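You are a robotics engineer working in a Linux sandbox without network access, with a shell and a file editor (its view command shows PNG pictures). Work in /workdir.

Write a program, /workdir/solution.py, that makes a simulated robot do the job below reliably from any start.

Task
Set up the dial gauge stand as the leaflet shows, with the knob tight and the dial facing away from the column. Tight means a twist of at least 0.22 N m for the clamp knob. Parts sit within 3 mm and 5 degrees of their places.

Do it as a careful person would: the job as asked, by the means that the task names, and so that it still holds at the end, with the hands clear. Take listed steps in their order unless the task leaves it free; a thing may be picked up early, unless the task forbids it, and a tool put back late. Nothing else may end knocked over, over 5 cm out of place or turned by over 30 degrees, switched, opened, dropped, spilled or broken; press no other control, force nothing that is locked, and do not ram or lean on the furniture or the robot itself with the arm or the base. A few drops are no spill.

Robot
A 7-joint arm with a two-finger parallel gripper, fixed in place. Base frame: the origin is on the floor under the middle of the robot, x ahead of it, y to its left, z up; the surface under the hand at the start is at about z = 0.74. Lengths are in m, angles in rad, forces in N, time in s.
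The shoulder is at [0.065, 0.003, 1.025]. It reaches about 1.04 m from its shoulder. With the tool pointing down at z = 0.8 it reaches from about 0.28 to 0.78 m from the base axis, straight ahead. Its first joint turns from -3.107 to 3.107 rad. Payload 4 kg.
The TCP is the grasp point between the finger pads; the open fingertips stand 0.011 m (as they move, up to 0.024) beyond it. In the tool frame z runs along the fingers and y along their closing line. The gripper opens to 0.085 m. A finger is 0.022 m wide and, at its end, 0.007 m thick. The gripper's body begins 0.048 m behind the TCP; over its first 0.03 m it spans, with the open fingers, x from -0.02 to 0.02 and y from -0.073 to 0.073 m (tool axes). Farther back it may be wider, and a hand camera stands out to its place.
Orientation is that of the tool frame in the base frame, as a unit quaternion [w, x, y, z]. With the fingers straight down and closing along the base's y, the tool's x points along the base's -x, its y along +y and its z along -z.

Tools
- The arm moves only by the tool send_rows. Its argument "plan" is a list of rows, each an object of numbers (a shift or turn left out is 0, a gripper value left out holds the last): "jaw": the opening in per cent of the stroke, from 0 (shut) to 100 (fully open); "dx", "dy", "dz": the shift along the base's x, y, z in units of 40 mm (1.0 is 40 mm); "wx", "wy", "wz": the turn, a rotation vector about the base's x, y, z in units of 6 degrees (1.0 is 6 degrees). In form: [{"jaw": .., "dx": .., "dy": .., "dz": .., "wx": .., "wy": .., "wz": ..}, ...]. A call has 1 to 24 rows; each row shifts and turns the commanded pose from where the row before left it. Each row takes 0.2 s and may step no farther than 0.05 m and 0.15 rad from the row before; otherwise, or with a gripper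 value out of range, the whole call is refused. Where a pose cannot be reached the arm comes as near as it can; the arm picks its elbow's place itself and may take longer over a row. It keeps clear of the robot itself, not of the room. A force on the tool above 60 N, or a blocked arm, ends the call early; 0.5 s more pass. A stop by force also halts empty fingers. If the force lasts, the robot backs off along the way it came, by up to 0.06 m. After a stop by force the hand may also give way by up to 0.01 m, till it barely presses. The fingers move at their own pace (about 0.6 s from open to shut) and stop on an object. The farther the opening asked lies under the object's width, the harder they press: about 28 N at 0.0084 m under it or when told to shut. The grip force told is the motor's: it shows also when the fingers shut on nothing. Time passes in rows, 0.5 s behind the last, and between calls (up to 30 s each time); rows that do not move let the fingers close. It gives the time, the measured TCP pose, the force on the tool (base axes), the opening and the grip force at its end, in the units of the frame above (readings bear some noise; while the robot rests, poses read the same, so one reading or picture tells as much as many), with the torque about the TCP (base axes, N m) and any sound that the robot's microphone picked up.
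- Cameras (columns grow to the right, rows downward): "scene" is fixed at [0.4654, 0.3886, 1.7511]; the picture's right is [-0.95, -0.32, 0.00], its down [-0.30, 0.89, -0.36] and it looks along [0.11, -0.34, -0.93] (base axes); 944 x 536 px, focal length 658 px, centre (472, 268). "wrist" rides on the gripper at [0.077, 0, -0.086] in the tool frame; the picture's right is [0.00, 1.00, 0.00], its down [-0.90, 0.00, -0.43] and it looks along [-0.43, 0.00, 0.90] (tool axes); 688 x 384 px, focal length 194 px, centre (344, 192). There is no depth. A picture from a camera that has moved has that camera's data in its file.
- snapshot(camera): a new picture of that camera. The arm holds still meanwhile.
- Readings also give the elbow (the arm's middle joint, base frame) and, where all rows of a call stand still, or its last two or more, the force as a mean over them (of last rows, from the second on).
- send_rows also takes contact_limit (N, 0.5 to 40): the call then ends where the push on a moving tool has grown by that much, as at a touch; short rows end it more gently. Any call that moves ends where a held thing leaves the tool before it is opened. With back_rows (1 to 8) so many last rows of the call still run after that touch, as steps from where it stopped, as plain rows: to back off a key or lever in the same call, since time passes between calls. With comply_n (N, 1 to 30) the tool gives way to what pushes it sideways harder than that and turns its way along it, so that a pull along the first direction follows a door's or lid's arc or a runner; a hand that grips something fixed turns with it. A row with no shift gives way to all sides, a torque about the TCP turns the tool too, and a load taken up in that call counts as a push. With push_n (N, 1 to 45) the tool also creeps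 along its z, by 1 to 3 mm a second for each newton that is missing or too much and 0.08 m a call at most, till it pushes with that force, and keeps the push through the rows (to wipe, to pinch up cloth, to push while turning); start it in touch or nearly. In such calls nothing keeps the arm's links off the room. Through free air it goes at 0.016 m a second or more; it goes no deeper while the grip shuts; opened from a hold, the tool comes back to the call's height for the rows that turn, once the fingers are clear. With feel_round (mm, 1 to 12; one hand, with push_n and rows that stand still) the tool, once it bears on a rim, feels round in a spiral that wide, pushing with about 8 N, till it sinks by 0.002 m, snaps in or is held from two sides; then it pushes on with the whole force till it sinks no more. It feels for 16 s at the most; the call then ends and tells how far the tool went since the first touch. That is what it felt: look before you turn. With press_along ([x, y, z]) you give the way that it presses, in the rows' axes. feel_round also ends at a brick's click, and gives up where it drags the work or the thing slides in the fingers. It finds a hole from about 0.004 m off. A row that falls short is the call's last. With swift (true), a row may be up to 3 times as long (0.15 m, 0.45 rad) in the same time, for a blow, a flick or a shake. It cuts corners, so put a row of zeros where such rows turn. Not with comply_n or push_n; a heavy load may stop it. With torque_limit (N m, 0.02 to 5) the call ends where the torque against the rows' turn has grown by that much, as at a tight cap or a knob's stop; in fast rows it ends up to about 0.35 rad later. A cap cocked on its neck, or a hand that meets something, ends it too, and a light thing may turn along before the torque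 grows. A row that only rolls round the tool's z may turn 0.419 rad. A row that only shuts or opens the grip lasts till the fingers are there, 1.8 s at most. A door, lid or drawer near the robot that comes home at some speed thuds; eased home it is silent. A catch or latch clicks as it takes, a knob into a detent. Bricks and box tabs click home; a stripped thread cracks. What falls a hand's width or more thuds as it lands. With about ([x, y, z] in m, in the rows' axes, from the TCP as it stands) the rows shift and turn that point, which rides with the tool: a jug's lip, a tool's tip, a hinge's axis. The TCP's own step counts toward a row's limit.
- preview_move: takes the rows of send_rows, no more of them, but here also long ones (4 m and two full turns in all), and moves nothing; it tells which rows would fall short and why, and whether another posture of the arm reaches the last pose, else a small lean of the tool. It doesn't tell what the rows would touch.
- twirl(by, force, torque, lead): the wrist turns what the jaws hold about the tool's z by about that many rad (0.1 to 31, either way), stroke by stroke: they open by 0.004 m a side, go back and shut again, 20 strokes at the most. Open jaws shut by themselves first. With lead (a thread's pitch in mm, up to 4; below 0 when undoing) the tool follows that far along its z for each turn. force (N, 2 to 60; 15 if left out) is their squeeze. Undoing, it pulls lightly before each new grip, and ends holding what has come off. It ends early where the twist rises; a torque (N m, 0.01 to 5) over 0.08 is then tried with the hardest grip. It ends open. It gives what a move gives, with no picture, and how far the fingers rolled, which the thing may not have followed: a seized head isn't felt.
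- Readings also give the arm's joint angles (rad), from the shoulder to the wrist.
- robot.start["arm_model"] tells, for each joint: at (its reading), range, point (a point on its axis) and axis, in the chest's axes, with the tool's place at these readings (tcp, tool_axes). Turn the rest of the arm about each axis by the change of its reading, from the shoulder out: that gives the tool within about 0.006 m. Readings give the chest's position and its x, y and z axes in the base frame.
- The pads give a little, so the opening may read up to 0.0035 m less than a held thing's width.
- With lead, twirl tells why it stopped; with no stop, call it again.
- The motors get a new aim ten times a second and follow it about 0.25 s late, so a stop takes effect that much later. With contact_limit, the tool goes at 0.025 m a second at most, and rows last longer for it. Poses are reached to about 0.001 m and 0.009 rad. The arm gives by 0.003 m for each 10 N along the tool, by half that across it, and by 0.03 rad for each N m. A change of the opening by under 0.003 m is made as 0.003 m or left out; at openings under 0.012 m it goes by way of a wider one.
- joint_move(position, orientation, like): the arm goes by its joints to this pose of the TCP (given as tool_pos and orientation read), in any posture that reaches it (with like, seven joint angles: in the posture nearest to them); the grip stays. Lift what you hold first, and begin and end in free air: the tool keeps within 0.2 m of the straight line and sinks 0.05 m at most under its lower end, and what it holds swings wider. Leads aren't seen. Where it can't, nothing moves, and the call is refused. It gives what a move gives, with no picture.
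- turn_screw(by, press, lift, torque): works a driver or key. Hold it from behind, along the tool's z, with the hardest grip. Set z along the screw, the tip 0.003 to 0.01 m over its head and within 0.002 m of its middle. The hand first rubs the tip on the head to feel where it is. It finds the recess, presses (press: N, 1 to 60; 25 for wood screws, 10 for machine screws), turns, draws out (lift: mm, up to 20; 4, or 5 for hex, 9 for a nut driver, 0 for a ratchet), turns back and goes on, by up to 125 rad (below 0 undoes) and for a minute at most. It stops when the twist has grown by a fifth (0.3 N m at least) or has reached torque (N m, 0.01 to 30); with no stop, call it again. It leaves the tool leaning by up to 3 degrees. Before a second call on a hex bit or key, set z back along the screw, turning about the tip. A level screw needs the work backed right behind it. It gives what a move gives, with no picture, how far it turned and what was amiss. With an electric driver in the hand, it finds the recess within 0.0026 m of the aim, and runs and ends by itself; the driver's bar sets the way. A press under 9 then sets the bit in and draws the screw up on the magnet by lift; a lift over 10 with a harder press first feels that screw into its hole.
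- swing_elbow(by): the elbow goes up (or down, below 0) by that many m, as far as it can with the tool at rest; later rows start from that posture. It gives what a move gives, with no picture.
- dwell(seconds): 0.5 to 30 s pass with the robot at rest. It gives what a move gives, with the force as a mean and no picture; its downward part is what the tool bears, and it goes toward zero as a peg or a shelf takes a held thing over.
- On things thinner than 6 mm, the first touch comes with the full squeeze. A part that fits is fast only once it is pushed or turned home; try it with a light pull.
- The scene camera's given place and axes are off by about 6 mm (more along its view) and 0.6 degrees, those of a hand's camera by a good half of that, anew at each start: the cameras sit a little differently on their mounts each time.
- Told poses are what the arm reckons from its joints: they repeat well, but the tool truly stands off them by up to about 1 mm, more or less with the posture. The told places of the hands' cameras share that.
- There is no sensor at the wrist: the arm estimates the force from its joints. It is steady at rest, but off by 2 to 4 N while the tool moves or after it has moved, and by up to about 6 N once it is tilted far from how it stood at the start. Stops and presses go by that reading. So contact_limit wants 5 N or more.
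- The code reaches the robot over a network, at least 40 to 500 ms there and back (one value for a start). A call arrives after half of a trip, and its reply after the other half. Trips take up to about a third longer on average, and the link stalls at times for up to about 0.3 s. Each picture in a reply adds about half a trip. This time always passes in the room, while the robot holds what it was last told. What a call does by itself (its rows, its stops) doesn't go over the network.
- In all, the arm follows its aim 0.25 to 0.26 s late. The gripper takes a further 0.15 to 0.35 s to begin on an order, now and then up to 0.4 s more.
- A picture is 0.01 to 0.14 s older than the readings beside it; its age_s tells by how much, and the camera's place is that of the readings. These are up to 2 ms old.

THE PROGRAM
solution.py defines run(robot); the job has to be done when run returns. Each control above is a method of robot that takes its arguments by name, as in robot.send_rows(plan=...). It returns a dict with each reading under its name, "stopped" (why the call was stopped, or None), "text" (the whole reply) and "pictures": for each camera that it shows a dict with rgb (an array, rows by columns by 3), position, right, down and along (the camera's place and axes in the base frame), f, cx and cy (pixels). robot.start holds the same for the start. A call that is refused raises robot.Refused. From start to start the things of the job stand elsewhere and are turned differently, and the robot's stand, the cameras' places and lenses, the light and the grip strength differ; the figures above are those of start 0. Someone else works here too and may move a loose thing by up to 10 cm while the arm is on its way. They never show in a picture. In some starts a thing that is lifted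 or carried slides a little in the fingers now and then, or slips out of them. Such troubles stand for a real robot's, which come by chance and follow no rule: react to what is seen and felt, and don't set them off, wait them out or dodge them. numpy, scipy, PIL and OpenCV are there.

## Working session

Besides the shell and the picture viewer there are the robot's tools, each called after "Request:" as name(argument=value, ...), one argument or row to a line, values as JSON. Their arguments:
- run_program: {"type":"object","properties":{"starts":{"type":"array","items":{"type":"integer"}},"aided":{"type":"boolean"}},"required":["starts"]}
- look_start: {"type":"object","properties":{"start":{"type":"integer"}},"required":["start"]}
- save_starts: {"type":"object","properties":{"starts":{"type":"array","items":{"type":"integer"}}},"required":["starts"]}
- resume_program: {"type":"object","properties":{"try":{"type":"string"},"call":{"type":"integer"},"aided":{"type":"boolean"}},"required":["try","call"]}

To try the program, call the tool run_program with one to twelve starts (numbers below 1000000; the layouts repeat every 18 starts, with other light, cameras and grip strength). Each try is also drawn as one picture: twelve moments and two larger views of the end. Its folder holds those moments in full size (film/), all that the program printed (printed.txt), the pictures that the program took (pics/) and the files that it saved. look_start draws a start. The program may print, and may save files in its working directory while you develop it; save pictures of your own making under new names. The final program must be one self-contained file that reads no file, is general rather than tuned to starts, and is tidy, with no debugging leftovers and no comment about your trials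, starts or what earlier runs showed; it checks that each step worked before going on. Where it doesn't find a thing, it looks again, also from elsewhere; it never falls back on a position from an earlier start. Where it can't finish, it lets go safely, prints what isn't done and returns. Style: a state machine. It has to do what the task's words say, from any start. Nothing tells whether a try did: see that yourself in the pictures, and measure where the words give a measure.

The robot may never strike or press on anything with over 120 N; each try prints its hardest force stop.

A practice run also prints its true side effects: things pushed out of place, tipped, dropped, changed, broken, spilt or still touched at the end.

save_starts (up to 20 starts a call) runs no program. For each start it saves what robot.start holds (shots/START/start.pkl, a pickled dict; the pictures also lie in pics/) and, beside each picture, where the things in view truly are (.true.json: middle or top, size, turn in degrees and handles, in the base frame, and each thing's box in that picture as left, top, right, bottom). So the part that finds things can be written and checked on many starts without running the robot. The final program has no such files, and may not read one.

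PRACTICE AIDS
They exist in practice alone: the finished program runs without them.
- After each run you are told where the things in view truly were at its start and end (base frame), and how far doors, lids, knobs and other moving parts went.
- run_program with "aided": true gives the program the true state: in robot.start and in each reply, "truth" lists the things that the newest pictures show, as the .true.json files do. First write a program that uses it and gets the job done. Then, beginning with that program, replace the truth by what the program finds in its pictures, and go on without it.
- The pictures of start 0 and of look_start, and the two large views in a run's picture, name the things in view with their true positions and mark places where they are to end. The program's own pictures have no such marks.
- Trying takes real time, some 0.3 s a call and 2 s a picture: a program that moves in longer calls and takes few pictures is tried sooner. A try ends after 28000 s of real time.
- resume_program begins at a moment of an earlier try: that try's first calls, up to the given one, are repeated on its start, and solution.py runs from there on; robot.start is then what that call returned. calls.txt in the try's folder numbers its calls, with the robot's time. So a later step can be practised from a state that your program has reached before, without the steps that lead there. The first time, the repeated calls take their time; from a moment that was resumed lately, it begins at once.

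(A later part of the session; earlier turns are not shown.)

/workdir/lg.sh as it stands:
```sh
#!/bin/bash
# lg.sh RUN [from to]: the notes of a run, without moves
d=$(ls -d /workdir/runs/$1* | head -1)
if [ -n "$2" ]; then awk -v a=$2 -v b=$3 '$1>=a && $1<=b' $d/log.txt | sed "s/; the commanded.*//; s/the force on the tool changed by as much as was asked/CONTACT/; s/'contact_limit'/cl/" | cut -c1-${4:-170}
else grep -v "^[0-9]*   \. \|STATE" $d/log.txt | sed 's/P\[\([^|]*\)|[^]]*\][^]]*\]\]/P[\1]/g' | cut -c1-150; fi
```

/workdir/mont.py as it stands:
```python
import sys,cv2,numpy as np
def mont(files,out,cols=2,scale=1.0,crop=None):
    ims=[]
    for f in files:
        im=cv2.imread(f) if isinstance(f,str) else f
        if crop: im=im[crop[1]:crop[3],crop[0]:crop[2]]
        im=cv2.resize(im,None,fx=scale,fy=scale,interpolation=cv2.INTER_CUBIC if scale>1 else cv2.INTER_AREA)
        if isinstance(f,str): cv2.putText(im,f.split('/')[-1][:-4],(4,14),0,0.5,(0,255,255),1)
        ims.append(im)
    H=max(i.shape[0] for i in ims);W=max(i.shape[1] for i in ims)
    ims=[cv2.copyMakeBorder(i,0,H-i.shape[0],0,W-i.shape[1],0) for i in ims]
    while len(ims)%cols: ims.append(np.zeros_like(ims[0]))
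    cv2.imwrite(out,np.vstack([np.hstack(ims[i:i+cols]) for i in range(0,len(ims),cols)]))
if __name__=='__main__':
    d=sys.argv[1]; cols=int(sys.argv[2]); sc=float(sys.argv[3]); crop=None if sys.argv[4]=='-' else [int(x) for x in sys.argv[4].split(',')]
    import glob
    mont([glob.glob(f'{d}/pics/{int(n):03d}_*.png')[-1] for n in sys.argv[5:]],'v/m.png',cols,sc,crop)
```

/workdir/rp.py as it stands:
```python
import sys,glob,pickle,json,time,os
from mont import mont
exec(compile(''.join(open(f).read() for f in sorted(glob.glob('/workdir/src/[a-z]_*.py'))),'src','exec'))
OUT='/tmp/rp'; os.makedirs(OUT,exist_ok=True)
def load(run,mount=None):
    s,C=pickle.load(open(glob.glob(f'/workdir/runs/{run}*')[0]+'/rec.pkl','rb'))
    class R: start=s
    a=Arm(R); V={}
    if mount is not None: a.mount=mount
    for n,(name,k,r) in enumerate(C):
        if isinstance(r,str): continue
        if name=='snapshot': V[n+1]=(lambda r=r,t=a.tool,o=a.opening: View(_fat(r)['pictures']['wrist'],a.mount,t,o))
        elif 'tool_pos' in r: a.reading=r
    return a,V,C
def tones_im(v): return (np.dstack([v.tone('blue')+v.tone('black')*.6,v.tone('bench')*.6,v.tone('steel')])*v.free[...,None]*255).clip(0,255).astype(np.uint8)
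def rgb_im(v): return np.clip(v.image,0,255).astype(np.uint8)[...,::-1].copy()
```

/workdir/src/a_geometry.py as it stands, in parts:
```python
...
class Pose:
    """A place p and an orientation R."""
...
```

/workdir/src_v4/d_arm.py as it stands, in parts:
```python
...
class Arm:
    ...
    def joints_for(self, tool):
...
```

```bash
cd /workdir; cat src/e_plan.py src/z_dev.py; cat crop.py ov.py; cat runs/023_start54/printed.txt | tail -5
```

```text
# ---------------------------------------------------------------------------- planning

GAP = 0.012                 # how much wider than a part the fingers open
MARGIN = 0.02               # clearance on the way from place to place
TALLEST = 0.05              # on that way, everything stays above parts that have not been seen
GRIPS = [[hand_axes(*way) for way in np.radians(grid(np.arange(0, 360, step), np.arange(-180, 180, 7.5)))]
         for step in (15, 180)]                     # the tool's axes in the frame of a round part, and of a bar
Plan = namedtuple("Plan", "cost pose grip goal")    # where the part is, how it is taken, where it goes


class Grip(Pose):
    """The tool in the frame of a part, which is as wide as width between the fingers."""

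    def __init__(self, pose, width):
        super().__init__(pose.p, pose.R)
        self.width = width


def line(a, b):
    return [a.shifted(share * (b.p - a.p)) for share in np.linspace(0, 1, 2 + int(norm(b.p - a.p) / 0.012))]


class Bench:
    """What is known of the bench, its level and the place of each thing, and the ways over it."""

    def __init__(self, arm):
        self.arm, self.level, self.places = arm, 0.74, {}

    def patch(self, centre, radius, height=0.0, tone="bench"):
        """A round patch of the bench, or of a level top at this height above it."""
        return Solid(Pose([*centre[:2], self.level + height]), [radius, radius, 0], True, tone)

    def solids(self, *without):
        return [solid for thing, pose in self.places.items() if thing not in without for solid in thing.placed(pose)]

    def seat(self, part):
        return (self.places[part.host] if part.host in self.seated() else self.seat(part.host)) * part.seat

    def seated(self):
        """The base and the parts that sit in their places on it."""
        things = [BASE] if BASE in self.places else []
        for part in PARTS:
            if part.host in things and part in self.places:
                off = (self.places[part.host] * part.seat).inverse() * self.places[part]
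                if norm(off.p) < 0.0027 and (norm(turn_vector(off.R)) if part.period else tilt(off)) < 0.07:
                    things.append(part)
        return things

    def in_guide(self, part, pose):
        """Whether the part at this pose is on its stub, column or bush, though perhaps not home."""
        off = pose(part.holds[0]) - self.seat(part)(part.holds[0])
        return norm(off[:2]) < 0.004 and -0.004 < off[2] < part.entry - 0.002 and part.entry > 0

    def stand(self):
        """One model of the base with the parts on it."""
        stand = Thing("stand", list(BASE.solids), period=FULL)
        for part in self.seated()[1:]:
            stand.add(part, self.places[BASE].inverse() * self.places[part])
        return stand

    def move_stand(self, pose):
        for part in self.seated()[1:]:
            self.places[part] = pose * self.places[BASE].inverse() * self.places[part]
        self.places[BASE] = pose

    def room(self, poses, skin, part=None, floor=0.0):
        """The least clearance of the skin at these poses, from the bench and from all but the part."""
        points = np.array([pose(skin) for pose in poses])
        room = min(clearance(points, self.solids(part, LEAFLET)).min(), points[..., 2].min() - self.level - floor)
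        if LEAFLET in self.places:
            room = min(room, clearance(points, LEAFLET.placed(self.places[LEAFLET])).min() - 0.012)
        return room

    def is_free(self, tool, skin, part=None):
        return self.arm.strain(tool) < np.inf and self.room([tool], skin, part, TALLEST) > MARGIN

    def route(self, goal, skin, part):
        """Two poses between which the arm can swing, with straight ways from here and to goal, or None."""
        def ways_out(pose):
            inward = -pose.p * FLAT / norm(pose.p[:2])
            least = min(self.room([pose], skin, part) - 0.002, 0.006)
            for up, back in itertools.product((0, 0.02, 0.035, 0.05, 0.07, 0.1, 0.14, 0.2), (0, 0.04, 0.12)):
                out = pose.shifted(up * Z + back * inward)
                if self.is_free(out, skin, part) and self.room(line(pose, out), skin, part) > least:
                    yield up + 1.5 * back, out

        start = self.arm.aim
        exits = list(ways_out(start))
        if self.room([start], skin, part, TALLEST) > MARGIN:
            exits.append((0, start))
        pairs = itertools.product(exits, list(ways_out(goal)))
        for (length, out), (_, into) in sorted(pairs, key=lambda pair: 1.2 * pair[0][0] + pair[1][0]):
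            joints = self.arm.joints_for(out) if length else np.array(self.arm.reading["joint angles"])
            if self.room(self.arm.swing_path(joints, into), skin, part, TALLEST) > 0.8 * MARGIN:
                return out, into
        return None

    def way_off(self, part, pose, height):
        """The shift that takes the part off its place: straight up or, from under the bracket, forward."""
        roofed = part is CYLINDER and self.room([pose.shifted(0.025 * Z)], part.skin, part) < 0
        return 0.004 * Z - 0.04 * self.places[BASE].R[:, 0] if roofed else height * Z

    def hover(self, part, pose, grip):
        """The tool drawn back from its grip till the fingertips are clear of the part."""
        points = grip.local(part.skin)
        nearest = points[np.abs(points[:, 0]) < 0.02, 2].min()
        return self.arm.eased(pose * grip * Pose((nearest - 0.012 - fingertip(grip.width + GAP)) * Z))

    def effort(self, tool):
        return self.arm.strain(tool) + tilt(tool, -1)

    def finger_room(self, part, pose, grip):
        """The clearance of the hand as it comes in round the part and shuts."""
        tool, skin = pose * grip, hand_skin(grip.width + GAP)
        room = self.room([tool, tool.shifted(0.003 * Z)], hand_skin(grip.width), part)
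        if room <= 0 or clearance(tool(skin), part.placed(pose)) < 0.002:
            return 0.0
        hover = self.hover(part, pose, grip)
        return min(room, self.room(line(tool, hover), skin, part)) if self.arm.strain(hover) < np.inf else 0.0

    def plan(self, part, pose, goals):
        """The best way to take the part at pose to one of the goals, or None.

        goals tells for a grip where the part may go, as pairs of an added cost and a pose.
        """
        def grip_at(axes, hold, depth):
            width = part.widths[hold]
            return Grip(Pose(part.holds[hold] - (fingertip(width) - depth) * axes[:, 2], axes), width)

        others, picks = self.solids(part), []
        for start, axes in itertools.product([pose * alias for alias in part.aliases], GRIPS[part is BRACKET]):
            slant = abs(start.R[2] @ axes[:, 1])
            if start.R[2] @ axes[:, 2] < -0.45 and slant < 0.6:
                picks += [(self.effort(start * grip_at(axes, hold, part.depths[0])) + 0.15 * hold + 2 * slant,
                           start, axes, hold) for hold in range(len(part.holds))]
        best = Plan(np.inf, None, None, None)
        for cost, start, axes, hold in sorted(picks, key=lambda pick: pick[0]):
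            if cost >= best.cost:
                break
            grips = [grip_at(axes, hold, depth) for depth in part.depths]
            drops = sorted(((extra + self.effort(goal * grips[0]), goal) for extra, goal in goals(grips[0])
                            if cost + extra < best.cost and tilt(goal * grips[0], -1) < 1.65), key=lambda drop: drop[0])
            if not drops or cost + drops[0][0] >= best.cost:
                continue
            eye = (start * grips[0])(CAMERA_ON_TOOL)
            cost += 3 * any(solid.hides(eye, start(part.holds[hold])) for solid in others)
            for rank, grip in enumerate(grips):
                room = self.finger_room(part, start, grip)
                base = cost + 0.1 * rank + 0.3 * ramp(-room, -0.0024, -0.0018) if room > 0.0018 else np.inf
                best = next((Plan(base + extra, start, grip, goal) for extra, goal in drops[:6]
                             if base + extra < best.cost and self.finger_room(part, goal, grip) > 0.0015), best)
        return best if best.grip else None

    def plan_fitting(self, part, pose):
        """The best way to take the part from pose straight to its seat, or None.

        A gauge that does not lie face up may go in turned aside, to be turned right with a new grip.
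        """
        seat = self.seat(part)
        most_tilt = {GAUGE: 1.6, CYLINDER: 1.4, KNOB: 0.01}.get(part, 0.8)
        falls = (0, 0.004, 0.008) if part is BUSH else (0,)
        asides = span(2, 0.25) if part is GAUGE and tilt(pose) > 1 else [0]

        def goals(grip):
            tool = seat * grip
            if tilt(tool, -1) > most_tilt:
                return []
            if part.period:
                return [(abs(tool.R[2, 1]) + 3 * abs(aside) + 3 * bool(aside), seat.turned(aside * Z, self.seat(BUSH).p))
                        for aside in asides]
            facing = np.arctan2(-grip.R[0, 1], grip.R[1, 1]) + np.pi
            return [(0.5 * abs(yaw) + 100 * fall, seat * Pose(fall * Z, turn((yaw - facing) * Z)))
                    for yaw in (0, -0.5, 0.5, -1, 1, -1.6, 1.6) for fall in falls]

        return self.plan(part, pose, goals) if part.lies_flat(pose) else None

    def free_spot(self, part, pose, views):
        """A bare spot of the bench within easy reach, near the part."""
        spots = grid(np.arange(0.4, 0.72, 0.02), np.arange(-0.4, 0.5, 0.02), [self.level])
        patch = spots[:, None] + np.vstack([circle(0, radius, 0.03)[0] for radius in (0.03, 0.07)])
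        seen = sum(view.sample(np.dstack([view.tone("bench") * view.free, view.free]), view.pixels(patch)).sum(1)
                   for view in views)
        room = np.min([solid.distance(spots + 0.01 * Z) for solid in self.solids(part)], 0)
        merit = (np.minimum(room, 0.12) - 0.1 * norm(spots - pose.p) - 0.3 * np.abs(norm(spots[:, :2]) - 0.56)
                 + 0.1 * np.minimum(seen[:, 0] / (seen[:, 1] + 1), 0.85))
        return spots[merit.argmax()]

    def plan_parking(self, part, pose, spot):
        """The best way to set the part down at the spot so that it is nearer to being fitted, or None."""
        goals = []
        for resting, yaw in itertools.product(part.restings, np.arange(0, FULL, np.pi / 6)):
            goal = Pose(spot, turn(yaw * Z)) * resting
            goal = goal.shifted((spot - goal(part.middle)) * FLAT)
            if tilt(goal) > tilt(pose) + 0.8 or self.room([goal.shifted(0.012 * Z)], part.skin, part) < 0.01:
                continue
            if part.shows_yaw(goal) or not yaw:
                onward = self.plan_fitting(part, goal)
            if onward or tilt(goal) < tilt(pose) - 0.3 or norm((spot - pose.p)[:2]) > 0.05:
                cost = onward.cost if onward else 15 + 3 * tilt(goal)
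                goals += [(cost + 100 * fall, goal.shifted(fall * Z)) for fall in (0, 0.005)]
        return self.plan(part, pose, lambda grip: goals)

    def plan_push(self, part, pose):
        """A pose of the shut fingers beside the part and a stroke that pushes it into the open, or None."""
        skin, points, others = hand_skin(0), pose(part.skin), self.solids(part)
        middle, best = pose(part.middle), (np.inf, None)
        body = np.vstack([solid.skin(0.008) for solid in part.placed(pose)[:2]])        # without the gauge's stem
        on_edge = part is BRACKET and abs(pose.R[2, 1]) > 0.95      # then a push at its top tips it flat
        height = points[:, 2].min() + (0.028 if on_edge else 0.004)
        least = min(clearance(points + 0.003 * Z, others) - 0.004, 0.002)
        for bearing, length in grid(np.arange(0, FULL, np.pi / 12), (0.02, 0.04, 0.08)):
            way = turn(bearing * Z) @ X
            swept = np.vstack([points + 0.003 * Z + share * length * way for share in (0.3, 0.6, 1)])
            if clearance(swept, others) < least:
                continue
            there = points + length * way
            hemmed = np.max([ramp(-solid.distance(there), -0.04, 0) for solid in others], 0).mean()
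            hemmed += on_edge * (1 - abs(way @ pose.R[:, 2]))
            rear, bulk = ((each[np.abs(each @ np.cross(Z, way)) < 0.012] @ way).min()
                          for each in (points - middle, body - middle))
            tip, stroke = middle + (rear - 0.016) * way, (bulk - rear + length + 0.008) * way
            for yaw, lean in grid(bearing + np.arange(4) * np.pi / 2, span(0.9, 0.45)):
                axes = hand_axes(yaw, lean)
                tool = Pose(tip - fingertip(0) * axes[:, 2], axes)
                tool = tool.shifted((height - tool(skin[skin[:, 2] > 0])[:, 2].min()) * Z)
                cost = (10 * hemmed + 10 * abs(norm(there.mean(0)[:2]) - 0.56)
                        + self.effort(tool) + self.effort(tool.shifted(stroke)))
                if (cost < best[0] and clearance(tool(skin), part.placed(pose)) > 0.002
                        and self.room(line(tool, tool.shifted(stroke)), skin, part) > 0.002):
                    best = cost, (tool, stroke)
        return best[1]


# ---- development only
import json, os, pickle, time, traceback
np.set_printoptions(precision=2, suppress=True, linewidth=200)
REPLAY = None
EXP = None
JOB = []
_init = Job.__init__
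def _init2(s, r): JOB.append(s); _init(s, r)
Job.__init__ = _init2
OUT = "."
_calls = []
def _fmt(a):
    if isinstance(a, Pose):
        return "P[%.4f %.4f %.4f|x %s z %s]" % (*a.p, a.R[:, 0].round(2), a.R[:, 2].round(2))
    if isinstance(a, (float, np.floating)): return "%.4g" % a
    if isinstance(a, (list, tuple)): return "[" + " ".join(map(_fmt, a)) + "]"
    return str(a)
def note(*a):
    with open(OUT + "/log.txt", "a") as f: f.write("%d " % len(_calls) + " ".join(map(_fmt, a)) + "\n")
def draw(name, v, items, k=3, pad=25):
    os.makedirs(OUT + "/ov", exist_ok=True)
    P = [pose(v.seen_edges(t, pose, [s for u, q in items if u is not t for s in u.placed(q)], 3 * norm(pose.p - v.camera.p) / v.focal)[0]) for t, pose in items]
    uv = v.pixels(np.vstack(P + [items[0][1].p[None]]))
    a = np.clip(uv.min(0) - pad, 0, v.size - 20).astype(int); b = np.clip(uv.max(0) + pad, a + 10, v.size).astype(int)
    im = cv2.resize(np.clip(v.image, 0, 255).astype(np.uint8)[a[1]:b[1], a[0]:b[0], ::-1], None, fx=k, fy=k, interpolation=cv2.INTER_CUBIC)
    for q in (uv - a + .5) * k - .5:
        x, y = np.rint(q).astype(int)
        if 0 <= y < im.shape[0] - 1 and 0 <= x < im.shape[1] - 1: im[y:y + 2, x:x + 2] = (0, 0, 255)
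    cv2.imwrite(OUT + "/ov/%03d_%s.jpg" % (len(_calls), name), im)
def _slim(r):
    r = dict(r)
    if "pictures" in r: r["pictures"] = {k: {**p, "rgb": cv2.imencode(".png", np.asarray(p["rgb"]))[1]} for k, p in r["pictures"].items()}
    return r
def _fat(r):
    r = dict(r)
    if "pictures" in r: r["pictures"] = {k: {**p, "rgb": cv2.imdecode(p["rgb"], 1)} for k, p in r["pictures"].items()}
    return r
class Done(BaseException): pass
class Recorder:
    def __init__(self, robot, replay):
        self.robot, self.old = robot, []
        self.Refused = robot.Refused if robot else type("Refused", (Exception,), {})
        if replay:
            start, calls = pickle.load(open(replay[0] + "/rec.pkl", "rb"))
            self.start, self.old = _fat(start), calls[:replay[1]]
        else: self.start = robot.start
    def __getattr__(self, name):
        def call(**k):
            n = len(_calls)
            if n < len(self.old):
                if self.old[n][0] != name: note("MISMATCH", name, self.old[n][0]); raise Done()
                r = self.old[n][2]; _calls.append(self.old[n]); r = _fat(r) if isinstance(r, dict) else self.Refused(r)
            else:
                if not self.robot: raise Done()
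                if EXP and not self.__dict__.get("in_exp"):
                    self.in_exp = True; EXP(JOB[0]); raise Done()
                try: r = getattr(self.robot, name)(**k); _calls.append((name, k, _slim(r)))
                except self.Refused as e: r = e; _calls.append((name, k, str(e)))
            if isinstance(r, Exception): note("  REFUSED", name, str(r)); raise r
            if name != "snapshot":
                rows = k.get("plan") or []
                s = np.array([sum(w.get(a, 0) for w in rows) for a in ("dx", "dy", "dz")]) * 40
                note("  .", name, "%dx%s" % (len(rows), s.round(1)) if rows else "", {a: b for a, b in k.items() if a not in ("plan", "position", "orientation", "like")} or "",
                     r.get("tool_pos"), "F", r.get("force"), "w", r.get("width"), r.get("finger_force"), "t", r.get("clock"), r.get("stopped") or "")
            return r
        return call
DROP = {}
_dropped, _rng, _carry = set(), [], Job.carry
def _carry2(job):
    arm = job.arm
    if not _rng: _rng.append(np.random.default_rng(int(np.asarray(arm.robot.start["pictures"]["wrist"]["rgb"]).sum())))
    key = job.part.name.split()[-1]
    if key in _dropped or not job.offset: return _carry(job)
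    _dropped.add(key)
    if _rng[0].random() >= DROP.get(key, 0): return _carry(job)
    swing = arm.swing
    def part_way(goal):
        j0 = np.array(arm.reading["joint angles"]); s = _rng[0].uniform(0.1, 1)
        swing(arm.tool_at(j0 + s * (arm.joints_for(goal) - j0))); pose = arm.tool * job.held
        arm.grip(job.plan.grip.width + 0.008); arm.do("dwell", seconds=1)
        note("DROPPED", key, s, pose, [(t["centre"], t["yaw"], t["tilt"], t["foot_top_z"]) for t in arm.reading.get("truth", []) if t["name"] == job.part.name])
        return False
    arm.swing = part_way
    try: return _carry(job)
    finally: del arm.swing
Job.carry = _carry2
_run = run
def run(robot):
    rec = Recorder(robot, REPLAY); t = time.process_time()
    try: _run(rec)
    except Done: pass
    except Exception: note(traceback.format_exc()); print(traceback.format_exc()[-600:])
    note("cpu", time.process_time() - t)
    if robot: pickle.dump((_slim(rec.start), _calls), open(OUT + "/rec.pkl", "wb"))
from rp import *
import re
def calib(run):
    l=[x for x in open(glob.glob(f'/workdir/runs/{run}*')[0]+'/log.txt') if 'calibrated' in x][0]
    m=np.array([float(x) for x in re.findall(r'\]\] \[([^\]]*)\]',l)[0].split()])/1000
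    return m,np.array([float(x) for x in re.findall(r'P\[([^|]*)\|',l)[0].split()])
def crop(v,p,r=0.06,size=320,im=None):
    c=v.pixels(np.array(p)); k=r*v.focal/norm(p-v.camera.p); s=size/(2*k)
    M=np.array([[s,0,size/2-s*c[0]],[0,s,size/2-s*c[1]]])
    return cv2.warpAffine(rgb_im(v) if im is None else im,M,(size,size),flags=cv2.INTER_CUBIC)
if __name__=='__main__':
    ims=[]
    for spec in sys.argv[1:]:
        run,ns,p=spec.split(':'); a,V,C=load(run,calib(run)[0]); p=np.array(eval(p))
        for n in eval(ns+','):
            n=max(k for k in V if k<=n); im=crop(V[n](),p[:3],*p[3:]); cv2.putText(im,f'{run} {n}',(4,14),0,0.5,(0,255,255),1); ims.append(im)
    mont(ims,'/workdir/v/m.png',min(5,len(ims)))
import sys,glob
from mont import mont
d=glob.glob(f'/workdir/runs/{sys.argv[1]}*')[0] if sys.argv[1]!='rp' else '/tmp/rp'
fs=[f for f in sorted(glob.glob(d+'/ov/*.jpg')) if int(sys.argv[2])<=int(f.split('/')[-1][:3])<=int(sys.argv[3])]
import cv2
ims=[]
H=int(sys.argv[4]) if len(sys.argv)>4 else 400
for f in fs:
    im=cv2.imread(f); k=H/max(im.shape[:2]); im=cv2.resize(im,None,fx=k,fy=k,interpolation=cv2.INTER_AREA if k<1 else cv2.INTER_CUBIC); cv2.putText(im,f.split('/')[-1][:-4],(4,14),0,0.5,(0,255,255),1); ims.append(im)
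mont(ims,'/workdir/v/m.png',min(len(ims),max(1,1600//H)))
The stand is set up.
```

```bash
cd /workdir; ./lg.sh 023_start54 148 223 200; python crop.py "023_start54:85,105,142,148,162,169,172,175,179,183,213,220,223:0.655,0.09,0.83,0.08"
```

```text
148 stand 0.8283 [ 0.01 -0.19  0.  ] 0.1271
148 bracket 0.7368 [-0.   -0.09  0.  ] -0.4451
148 on seat flanged bush 0.8571 [ 0.    0.   -1.18] [0. 0. 0.]
148 STATE CHOOSE flanged bush
148 STATE APPROACH dial gauge
148 plan fit 3.113 P[0.7863 -0.0925 0.7670|x [0.62 0.61 0.5 ] z [ 0.36  0.35 -0.87]] P[0.6357 0.0836 0.9010|x [-0.5   0.62 -0.61] z [ 0.87  0.35 -0.35]]
149   . send_rows 1x[0 0 0]  [0.654 0.0906 0.8967] F [0.6 0.2 0.7] w 0.0677 0 t 500.2 
150   . send_rows 3x[ 0.  0. 50.]  [0.6541 0.0906 0.9472] F [1.8 -1.2 -1.3] w 0.0677 0.1 t 503 
151   . joint_move   [0.7749 -0.104 0.8649] F [0.8 -0.3 -0.3] w 0.0677 0.1 t 508.5 
152   . send_rows 3x[  0.   0. -70.] {cl: 10} [0.7746 -0.1039 0.7955] F [1.7 0.1 -1.1] w 0.0677 0 t 512.1 
153 hover 0.8903 0.9863 [-0.15  0.78  0.  ] 0.313
153 dial 0.9999 29.73 6.363
153 STATE GRASP dial gauge
154   . send_rows 1x[-0.1  0.7  0. ]  [0.7749 -0.1027 0.7957] F [1.4 -0.7 -1.1] w 0.0677 0.1 t 514 
155   . send_rows 11x[ 11.4  11.3 -27.9] {cl: 8} [0.7858 -0.0916 0.7677] F [-0.4 -0.5 -1.2] w 0.0677 0.1 t 517.1 
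156   . send_rows 1x[0 0 0]  [0.7855 -0.092 0.7682] F [-0.8 -0.5 -1.2] w 0.0553 20.4 t 519.1 
157 grasped 0.8367 0.0553 [-0.64  0.4   1.05] [ 0.01 -0.15 -0.06]
158   . send_rows 4x[ 0.  0. 25.]  [0.7858 -0.0919 0.793] F [0.3 -0.7 -1.7] w 0.0553 20.8 t 521.5 
158 STATE CARRY dial gauge
159   . send_rows 3x[ 0.  0. 70.]  [0.7859 -0.0919 0.8621] F [-0.1 -0.8 -2.1] w 0.0553 21.3 t 524.4 
160   . joint_move   [0.6342 0.084 1.036] F [0.5 -0.9 -4] w 0.0553 20.7 t 531.3 
161   . send_rows 3x[  0.   0. -70.] {cl: 10} [0.6345 0.0839 0.9645] F [0.8 -1.4 -2.2] w 0.0553 20.4 t 535 
161 STATE ALIGN dial gauge
162 held 0.8328 0.7645 2.308 [ 0.59 -0.6   0.55] [-0.66 -0.73 -0.76]
162 stand 0.7606 [ 0.77 -0.25  0.  ] 0.03513
162 align [ 0.28 -0.62 64.68] [-0.66 -0.73 -0.77]
163   . send_rows 4x[-0.1  0.2 -9.4] {cl: 8} [0.6344 0.0835 0.956] F [1.7 -1.3 -3.5] w 0.0553 20.7 t 537.9 
163 STATE SEAT dial gauge
164   . send_rows 24x[  0.    0.  -28.6] {cl: 7} [0.6344 0.0838 0.9273] F [1 -1.9 -3.4] w 0.0553 20.6 t 543.6 
165   . send_rows 24x[  0.    0.  -28.6] {cl: 7} [0.635 0.0837 0.9012] F [2 -0.4 -0.1] w 0.0553 20.8 t 549.3 
166   . send_rows 2x[ 0.   0.  -2.4] {cl: 7} [0.635 0.0837 0.9012] F [-1.3 -0.8 5.1] w 0.0553 20.6 t 550.6 
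166 seating 0.9869 [-1.3 -0.8  5.1] [0.23 -0.51 -0.12]
166 seated 0.9869 [-1.3 -0.8  5.1]
166 STATE RELEASE dial gauge
167   . send_rows 1x[0 0 0]  [0.6348 0.0837 0.9011] F [0.6 -0.2 -3] w 0.068 0 t 552.9 
168   . send_rows 5x[-26.1 -11.   16.3]  [0.6082 0.0722 0.9131] F [2 -1.6 -3.7] w 0.068 0.2 t 554.8 
168 STATE CHECK dial gauge
169 on seat dial gauge 0.9206 [-0.03 -0.72  0.34] [ 0.    0.   -4.11]
169 STATE INSPECT dial gauge
170   . send_rows 1x[0 0 0]  [0.6084 0.0725 0.9127] F [2.1 -1.6 -3.6] w 0.0848 0.1 t 557 
171   . send_rows 1x[ 0.  0. 20.]  [0.6086 0.0725 0.9324] F [2.4 1.2 -3.1] w 0.0848 0.2 t 558.5 
172   . joint_move   [0.656 0.0905 0.9952] F [-0.4 -1.1 0.7] w 0.0848 0.1 t 567.2 
174   . joint_move   [0.6558 0.0905 0.9955] F [-0.1 -1 -0.1] w 0.0848 0 t 577.6 
175 on seat dial gauge 0.4097 [-1.98  6.05  1.24] [ 0.    0.   37.08]
175 sight dial gauge 0.4097 P[0.6608 0.0962 0.8954|x [ 0.  0. -1.] z [-0.8 -0.6  0. ]] [0 0 0 0 0 0 0.4097]
176   . joint_move   [0.6455 0.0891 0.9951] F [2.3 -0.8 0.6] w 0.0848 0 t 584.7 
178   . joint_move   [0.6176 0.0485 0.9783] F [-0.3 0 -0.1] w 0.0848 0 t 590.9 
179 on seat dial gauge 0.3881 [-1.78  5.78 -0.66] [ 0.    0.   35.19]
179 sight dial gauge 0.3881 P[0.6610 0.0959 0.8935|x [ 0.  0. -1.] z [-0.82 -0.57  0.  ]] [0 0 0 0 0 0 0.3881]
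179   askew 1.455 0.7613 -4.355 P[0.6588 0.0981 0.8938|x [-0.32  0.22 -0.92] z [-0.57 -0.82  0.  ]]
179   askew 1.471 0.7765 -6.064 P[0.6589 0.0981 0.8939|x [-0.29  0.19 -0.94] z [-0.57 -0.82  0.  ]]
179   askew 1.455 0.804 -7.552 P[0.6589 0.0981 0.8938|x [-0.23  0.15 -0.96] z [-0.57 -0.82  0.  ]]
179   askew 1.391 0.8196 -8.017 P[0.6589 0.0981 0.8939|x [-0.18  0.12 -0.98] z [-0.57 -0.82  0.  ]]
179   askew 1.461 0.7739 -4.587 P[0.6588 0.0981 0.8938|x [-0.32  0.21 -0.92] z [-0.57 -0.82  0.  ]]
179   askew 1.455 0.8029 -7.577 P[0.6589 0.0981 0.8938|x [-0.23  0.15 -0.96] z [-0.57 -0.82  0.  ]]
179   askew 1.385 0.7977 -9.64 P[0.6590 0.0981 0.8939|x [ 0.31 -0.22 -0.92] z [-0.57 -0.82  0.  ]]
179   askew 1.313 0.8114 -9.094 P[0.6589 0.0981 0.8938|x [ 0.22 -0.15 -0.96] z [-0.57 -0.82  0.  ]]
179 dial -0.2521 4.383 2.891
179 STATE CHOOSE dial gauge
179 STATE APPROACH dial gauge
179 plan park 3.698 P[0.6437 0.0782 0.9025|x [0.19 0.48 0.86] z [ 0.54  0.68 -0.5 ]] P[0.5043 0.2475 0.7652|x [ 0.43  0.75 -0.5 ] z [-0.25 -0.43 -0.87]]
180   . send_rows 1x[0 0 0]  [0.6176 0.0486 0.9781] F [-1.1 -0.8 -0.7] w 0.068 0.1 t 613.2 
181   . joint_move   [0.6254 0.0556 0.9401] F [0.2 -1.4 -1.3] w 0.068 0 t 618 
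182   . send_rows 1x[  0.   0. -20.] {cl: 10} [0.6252 0.0556 0.9196] F [0.1 -1.5 -0.6] w 0.068 0.1 t 619.7 
183 hover 0.6841 0.6457 [ 0.44 -0.42  0.  ] -0.2961
183 dial 0.5545 42.2 9.055
183 STATE GRASP dial gauge
184   . send_rows 1x[ 0.2 -0.2  0. ]  [0.6257 0.0545 0.9199] F [-0.3 -1.7 -0.4] w 0.068 0.2 t 621.5 
185   . send_rows 12x[ 18.7  22.9 -17. ] {cl: 8} [0.6441 0.0777 0.9032] F [1.2 -1.8 0.3] w 0.068 0.1 t 624.8 
186   . send_rows 1x[0 0 0]  [0.6447 0.0778 0.9031] F [1.3 -0.2 0.7] w 0.0553 20.9 t 626.8 
187 grasped 0.6926 0.0553 [-0.3   0.58  0.66] [ 0.21 -0.06  0.05]
188   . send_rows 4x[ 0.  0. 25.]  [0.6446 0.0775 0.928] F [0.9 -2.3 -2.1] w 0.0553 21.1 t 629.1 
188 STATE CARRY dial gauge
189   . send_rows 2x[ 0.  0. 35.]  [0.6442 0.0781 0.9633] F [-0.5 -1.9 -2.5] w 0.0553 20.4 t 631.2 
190   . joint_move   [0.5043 0.2485 0.856] F [1.4 -0.7 -0.9] w 0.0553 20.5 t 639.8 
191   . send_rows 3x[  0.   0. -70.] {cl: 10} [0.5039 0.2478 0.7858] F [0.7 -0.8 -0.6] w 0.0553 20.3 t 643.4 
191 STATE PARK dial gauge
192   . send_rows 24x[  0.   0. -28.] {cl: 6} [0.5043 0.2486 0.7662] F [-1 -0.4 0.2] w 0.0553 20.7 t 648.5 stopped in row 21: CONTACT
192 STATE RELEASE dial gauge
193   . send_rows 1x[0 0 0]  [0.5043 0.2486 0.7662] F [-1.1 -0.3 0.1] w 0.068 0.1 t 650 
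194   . send_rows 5x[ 8.5 14.7 29. ]  [0.5129 0.2631 0.7954] F [2.1 -1.1 1.1] w 0.068 0 t 651.8 
194 STATE INSPECT dial gauge
195   . send_rows 1x[0 0 0]  [0.5126 0.263 0.7953] F [2.6 -1.5 0.5] w 0.0848 0.1 t 653.5 
196   . send_rows 2x[ 0.  0. 35.]  [0.5132 0.2632 0.8304] F [1 -1.8 0.8] w 0.0848 0.1 t 654.9 
197   . joint_move   [0.4999 0.2404 0.8486] F [1 -0.1 0.8] w 0.0848 0.1 t 659 
199   . joint_move   [0.5003 0.2398 0.8489] F [0.1 -1.2 0.4] w 0.0848 0.1 t 669.4 
200 on seat dial gauge 0 [0. 0. 0.] [0. 0. 0.]
200 sight dial gauge 0.7651 P[0.4997 0.2407 0.7402|x [-0.61 -0.79  0.  ] z [0. 0. 1.]] [0.7651 0 0.4313 0.1834 0]
200 dial 0.9331 25.53 7.707
200 STATE CHOOSE dial gauge
200 STATE APPROACH dial gauge
200 plan fit 1.623 P[0.4997 0.2407 0.7635|x [0.61 0.79 0.  ] z [ 0.  0. -1.]] P[0.6394 0.0903 0.8942|x [-0. -0.  1.] z [ 1.   -0.01  0.  ]]
201   . send_rows 1x[0 0 0]  [0.5003 0.2397 0.849] F [0.1 -1.2 0.3] w 0.068 0 t 673.9 
202   . joint_move   [0.4998 0.2406 0.8396] F [0.8 0 0.8] w 0.068 0 t 680.9 
203   . send_rows 3x[  0.   0. -50.] {cl: 10} [0.5003 0.2411 0.7895] F [1.4 -1.4 1.6] w 0.068 0 t 683.8 
204 hover 0.808 1.699 [-0.14 -0.52  0.  ] -1.306
204 dial 0.8676 24.9 6.474
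204 STATE GRASP dial gauge
205   . send_rows 1x[-0.1 -0.5  0. ]  [0.5002 0.2401 0.7896] F [1.4 0.3 1.7] w 0.068 0.1 t 685.6 
206   . send_rows 9x[  0.    0.  -25.7] {cl: 8} [0.4994 0.2401 0.7635] F [0.2 0 0.9] w 0.068 0.2 t 688.3 
207   . send_rows 1x[0 0 0]  [0.4993 0.2402 0.7638] F [0.1 -0.1 0.5] w 0.056 20.5 t 690.5 
208 grasped 0.7808 0.056 [0.16 0.21 0.26] [ 0.2  -0.16 -0.26]
209   . send_rows 4x[ 0.  0. 25.]  [0.4999 0.2408 0.7888] F [0.6 -0.5 0.3] w 0.056 20.4 t 692.9 
209 STATE CARRY dial gauge
210   . send_rows 4x[  0.   0. 100.]  [0.4997 0.2406 0.8879] F [1.7 -0.9 -0.4] w 0.056 20.6 t 697 
211   . joint_move   [0.6392 0.0897 1.058] F [1.6 -0.7 -3.4] w 0.056 20.7 t 705 
212   . send_rows 4x[   0.    0. -100.] {cl: 10} [0.6394 0.0903 0.958] F [0.6 -0.6 -4.3] w 0.056 20.6 t 710 
212 STATE ALIGN dial gauge
213 held 0.742 0.708 0.758 [ 0.15 -0.52  0.48] [ 0.06 -0.06  0.  ]
213 stand 0.8235 [-0.71 -0.08  0.  ] 0.3513
213 align [ 0.28  0.09 64.  ] [-0.   -0.   -0.14]
214   . send_rows 4x[-0.3 -0.1 -9. ] {cl: 8} [0.6386 0.0904 0.9483] F [2.5 -0.4 -3.3] w 0.056 21.3 t 713 
214 STATE SEAT dial gauge
215   . send_rows 24x[  0.    0.  -28.5] {cl: 7} [0.6387 0.0907 0.9194] F [2 -1.2 -5.2] w 0.056 20.5 t 718.7 
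216   . send_rows 24x[  0.    0.  -28.5] {cl: 7} [0.6389 0.0908 0.8933] F [1.2 -0.8 -0.1] w 0.056 20.9 t 724.4 
217   . send_rows 1x[ 0.   0.  -1.2] {cl: 7} [0.6391 0.0908 0.8932] F [1.2 -0.9 1.1] w 0.056 20.7 t 725.5 
217 seating -0.833 [ 1.2 -0.9  1.1] [0.11 -0.42 -0.23]
217 seated -0.833 [ 1.2 -0.9  1.1]
217 STATE RELEASE dial gauge
218   . send_rows 1x[0 0 0]  [0.6391 0.0908 0.8932] F [2.5 -0.6 -3.5] w 0.0671 0 t 727.2 
219   . send_rows 4x[-25.3   0.5   2.2]  [0.6136 0.0908 0.8915] F [2.9 -0.2 -3.9] w 0.0671 0.1 t 728.9 
219 STATE CHECK dial gauge
220 on seat dial gauge 0.7566 [0.   0.02 0.21] [0.   0.   0.09]
220 STATE CHOOSE dial gauge
220 STATE FINISH dial gauge
221   . send_rows 8x[  0.   0. 200.]  [0.6133 0.0914 1.092] F [2.5 -1.3 -2.6] w 0.0671 0.1 t 732.9 
222   . joint_move   [0.6108 0.109 1.001] F [-0.4 0 -1] w 0.0671 0.1 t 740.5 
223 on seat dial gauge 0.7573 [0.   0.09 0.19] [0.   0.   0.54]
223 dial 0.6904 33.22 7.839
223 cpu 70.95
```

View /workdir/v/m.png

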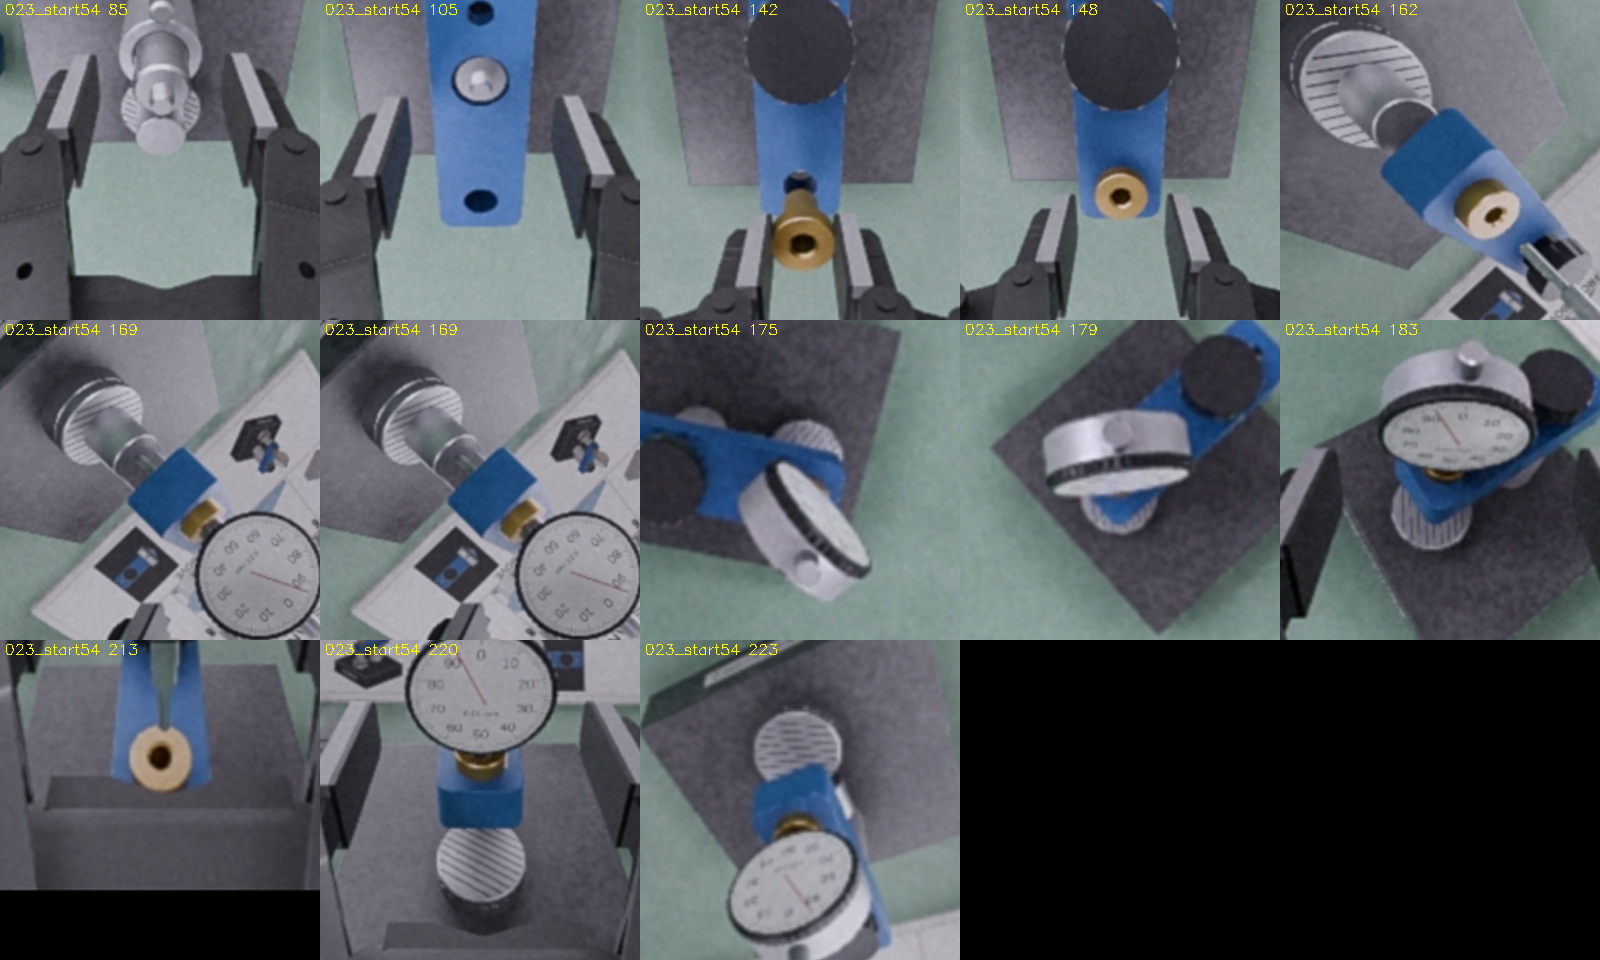

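```bash
cd /workdir; cat rp.py; cat > t_j.py <<'E'
from rp import *
run=sys.argv[1]
a,V,C=load(run,np.zeros(6))
for n in range(int(sys.argv[2]),int(sys.argv[3])):
    name,k,r=C[n-1]
    if name=='snapshot': continue
    t=Pose(r['tool_pos'],Rotation.from_quat(np.roll(r['orientation'],-1)).as_matrix())
    print(n,name,np.array(r['joint angles']).round(2),'model',a.joints_for(t).round(2),'like',np.array(k.get('like',[])).round(2),r['clock'],r['stopped'])
    if name=='joint_move': print(r['text'][:600])
E
python t_j.py 023_start54 158 180; ls runs/023_start54/film
```

```text
import sys,glob,pickle,json,time,os
from mont import mont
exec(compile(''.join(open(f).read() for f in sorted(glob.glob('/workdir/src/[a-z]_*.py'))),'src','exec'))
OUT='/tmp/rp'; os.makedirs(OUT,exist_ok=True)
def load(run,mount=None):
    s,C=pickle.load(open(glob.glob(f'/workdir/runs/{run}*')[0]+'/rec.pkl','rb'))
    class R: start=s
    a=Arm(R); V={}
    if mount is not None: a.mount=mount
    for n,(name,k,r) in enumerate(C):
        if isinstance(r,str): continue
        if name=='snapshot': V[n+1]=(lambda r=r,t=a.tool,o=a.opening: View(_fat(r)['pictures']['wrist'],a.mount,t,o))
        elif 'tool_pos' in r: a.reading=r
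    return a,V,C
def tones_im(v): return (np.dstack([v.tone('blue')+v.tone('black')*.6,v.tone('bench')*.6,v.tone('steel')])*v.free[...,None]*255).clip(0,255).astype(np.uint8)
def rgb_im(v): return np.clip(v.image,0,255).astype(np.uint8)[...,::-1].copy()
158 send_rows [-0.34  1.1  -0.05  0.98 -0.55  0.88  1.42] model [-0.31  1.1   0.    0.98 -0.6   0.9   1.44] like [] 521.5 None
159 send_rows [-0.33  1.01 -0.04  0.95 -0.52  0.99  1.34] model [-0.31  1.01  0.    0.95 -0.55  1.    1.35] like [] 524.4 None
160 joint_move [-0.09  0.36 -0.01  2.26  0.63 -0.75  1.98] model [-0.07  0.36  0.    2.26  0.62 -0.76  1.97] like [-0.07  0.37  0.    2.26  0.63 -0.76  1.97] 531.3 None
clock: 531.3
tool_pos: [0.6342, 0.084, 1.0356]
orientation: [0.465, 0.195, 0.799, 0.327]
force: [0.5, -0.9, -4.0]
moment: [0.25, -0.38, 0.04]
width: 0.0553
finger_force: 20.7
joint angles: [-0.087, 0.363, -0.014, 2.258, 0.628, -0.754, 1.976]
elbow: [0.2089, -0.018, 1.4181]
chest position: [-0.0001, -0.0001, 1.0247]
chest axes: [[1.0, 0.0, 0.0], [0.0, 1.0, 0.0], [0.0, 0.0, 1.0]]
161 send_rows [-0.05  0.57  0.03  2.32  0.52 -0.99  2.14] model [-0.07  0.57  0.    2.32  0.51 -0.98  2.16] like [] 535.0 None
163 send_rows [-0.08  0.59  0.02  2.31  0.56 -0.99  2.12] model [-0.09  0.59  0.    2.31  0.55 -0.98  2.14] like [] 537.9 None
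164 send_rows [-0.07  0.68  0.04  2.32  0.53 -1.08  2.17] model [-0.09  0.68  0.    2.32  0.52 -1.07  2.2 ] like [] 543.6 None
165 send_rows [-0.06  0.77  0.04  2.32  0.5  -1.17  2.22] model [-0.09  0.77  0.    2.32  0.5  -1.16  2.25] like [] 549.3 None
166 send_rows [-0.06  0.78  0.04  2.32  0.51 -1.18  2.22] model [-0.09  0.77  0.    2.32  0.49 -1.16  2.25] like [] 550.6 None
167 send_rows [-0.06  0.77  0.04  2.32  0.5  -1.18  2.22] model [-0.09  0.77  0.    2.32  0.5  -1.16  2.25] like [] 552.9 None
168 send_rows [-0.1   0.73  0.06  2.4   0.55 -1.22  2.23] model [-0.14  0.73  0.    2.4   0.53 -1.2   2.27] like [] 554.8 None
170 send_rows [-0.1   0.73  0.06  2.4   0.55 -1.22  2.23] model [-0.14  0.73  0.    2.4   0.54 -1.2   2.27] like [] 557.0 None
171 send_rows [-0.1   0.66  0.06  2.4   0.56 -1.16  2.2 ] model [-0.13  0.66  0.    2.4   0.55 -1.14  2.23] like [] 558.5 None
172 joint_move [ 0.14  0.76 -0.03  0.89  0.03  1.49  1.48] model [0.15 0.76 0.   0.89 0.01 1.49 1.49] like [ 0.15  0.76  0.    0.89 -0.    1.49  1.49] 567.2 None
clock: 567.2
tool_pos: [0.656, 0.0905, 0.9952]
orientation: [0.002, 0.682, 0.731, -0.002]
force: [-0.4, -1.1, 0.7]
moment: [0.18, 0.03, -0.18]
width: 0.0848
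finger_force: 0.1
joint angles: [0.138, 0.761, -0.033, 0.892, 0.028, 1.491, 1.477]
elbow: [0.348, 0.034, 1.33]
chest position: [-0.0001, -0.0001, 1.0247]
chest axes: [[1.0, 0.0, 0.0], [0.0, 1.0, 0.0], [0.0, 0.0, 1.0]]
174 joint_move [ 0.15  0.76  0.    0.9  -0.    1.49 -1.51] model [ 0.15  0.76  0.    0.9  -0.    1.49 -1.51] like [ 0.15  0.76  0.    0.89 -0.    1.49 -1.51] 577.6 None
clock: 577.6
tool_pos: [0.6558, 0.0905, 0.9955]
orientation: [-0.001, 0.778, -0.629, 0.0]
force: [-0.1, -1.0, -0.1]
moment: [0.18, 0.03, -0.26]
width: 0.0848
finger_force: 0.0
joint angles: [0.15, 0.757, 0.003, 0.895, -0.002, 1.487, -1.506]
elbow: [0.3459, 0.0382, 1.331]
chest position: [-0.0001, -0.0001, 1.0247]
chest axes: [[1.0, 0.0, 0.0], [0.0, 1.0, 0.0], [0.0, 0.0, 1.0]]
176 joint_move [ 0.13  0.64 -0.03  1.12  0.02  1.28 -0.03] model [ 0.15  0.64  0.    1.12  0.    1.28 -0.02] like [ 0.15  0.64  0.    1.11  0.    1.28 -0.02] 584.7 None
clock: 584.7
tool_pos: [0.6455, 0.0891, 0.9951]
orientation: [-0.003, 0.997, 0.066, 0.051]
force: [2.3, -0.8, 0.6]
moment: [0.14, 0.35, -0.06]
width: 0.0848
finger_force: 0.0
joint angles: [0.134, 0.644, -0.031, 1.115, 0.024, 1.281, -0.031]
elbow: [0.3111, 0.029, 1.3609]
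chest position: [-0.0001, -0.0001, 1.0247]
chest axes: [[1.0, 0.0, 0.0], [0.0, 1.0, 0.0], [0.0, 0.0, 1.0]]
178 joint_move [-0.18  0.45  0.02  1.69 -0.74  0.81  1.49] model [-0.18  0.45  0.    1.69 -0.73  0.81  1.48] like [-0.18  0.45  0.    1.69 -0.73  0.8   1.49] 590.9 None
clock: 590.9
tool_pos: [0.6176, 0.0485, 0.9783]
orientation: [-0.121, 0.873, 0.388, 0.268]
force: [-0.3, 0.0, -0.1]
moment: [0.16, -0.09, -0.09]
width: 0.0848
finger_force: 0.0
joint angles: [-0.175, 0.452, 0.016, 1.686, -0.735, 0.813, 1.491]
elbow: [0.24, -0.037, 1.403]
chest position: [-0.0001, -0.0001, 1.0247]
chest axes: [[1.0, 0.0, 0.0], [0.0, 1.0, 0.0], [0.0, 0.0, 1.0]]
00_0s.png
01_34s.png
02_56s.png
03_100s.png
04_127s.png
05_161s.png
06_191s.png
07_245s.png
08_403s.png
09_524s.png
10_618s.png
11_741s.png
```

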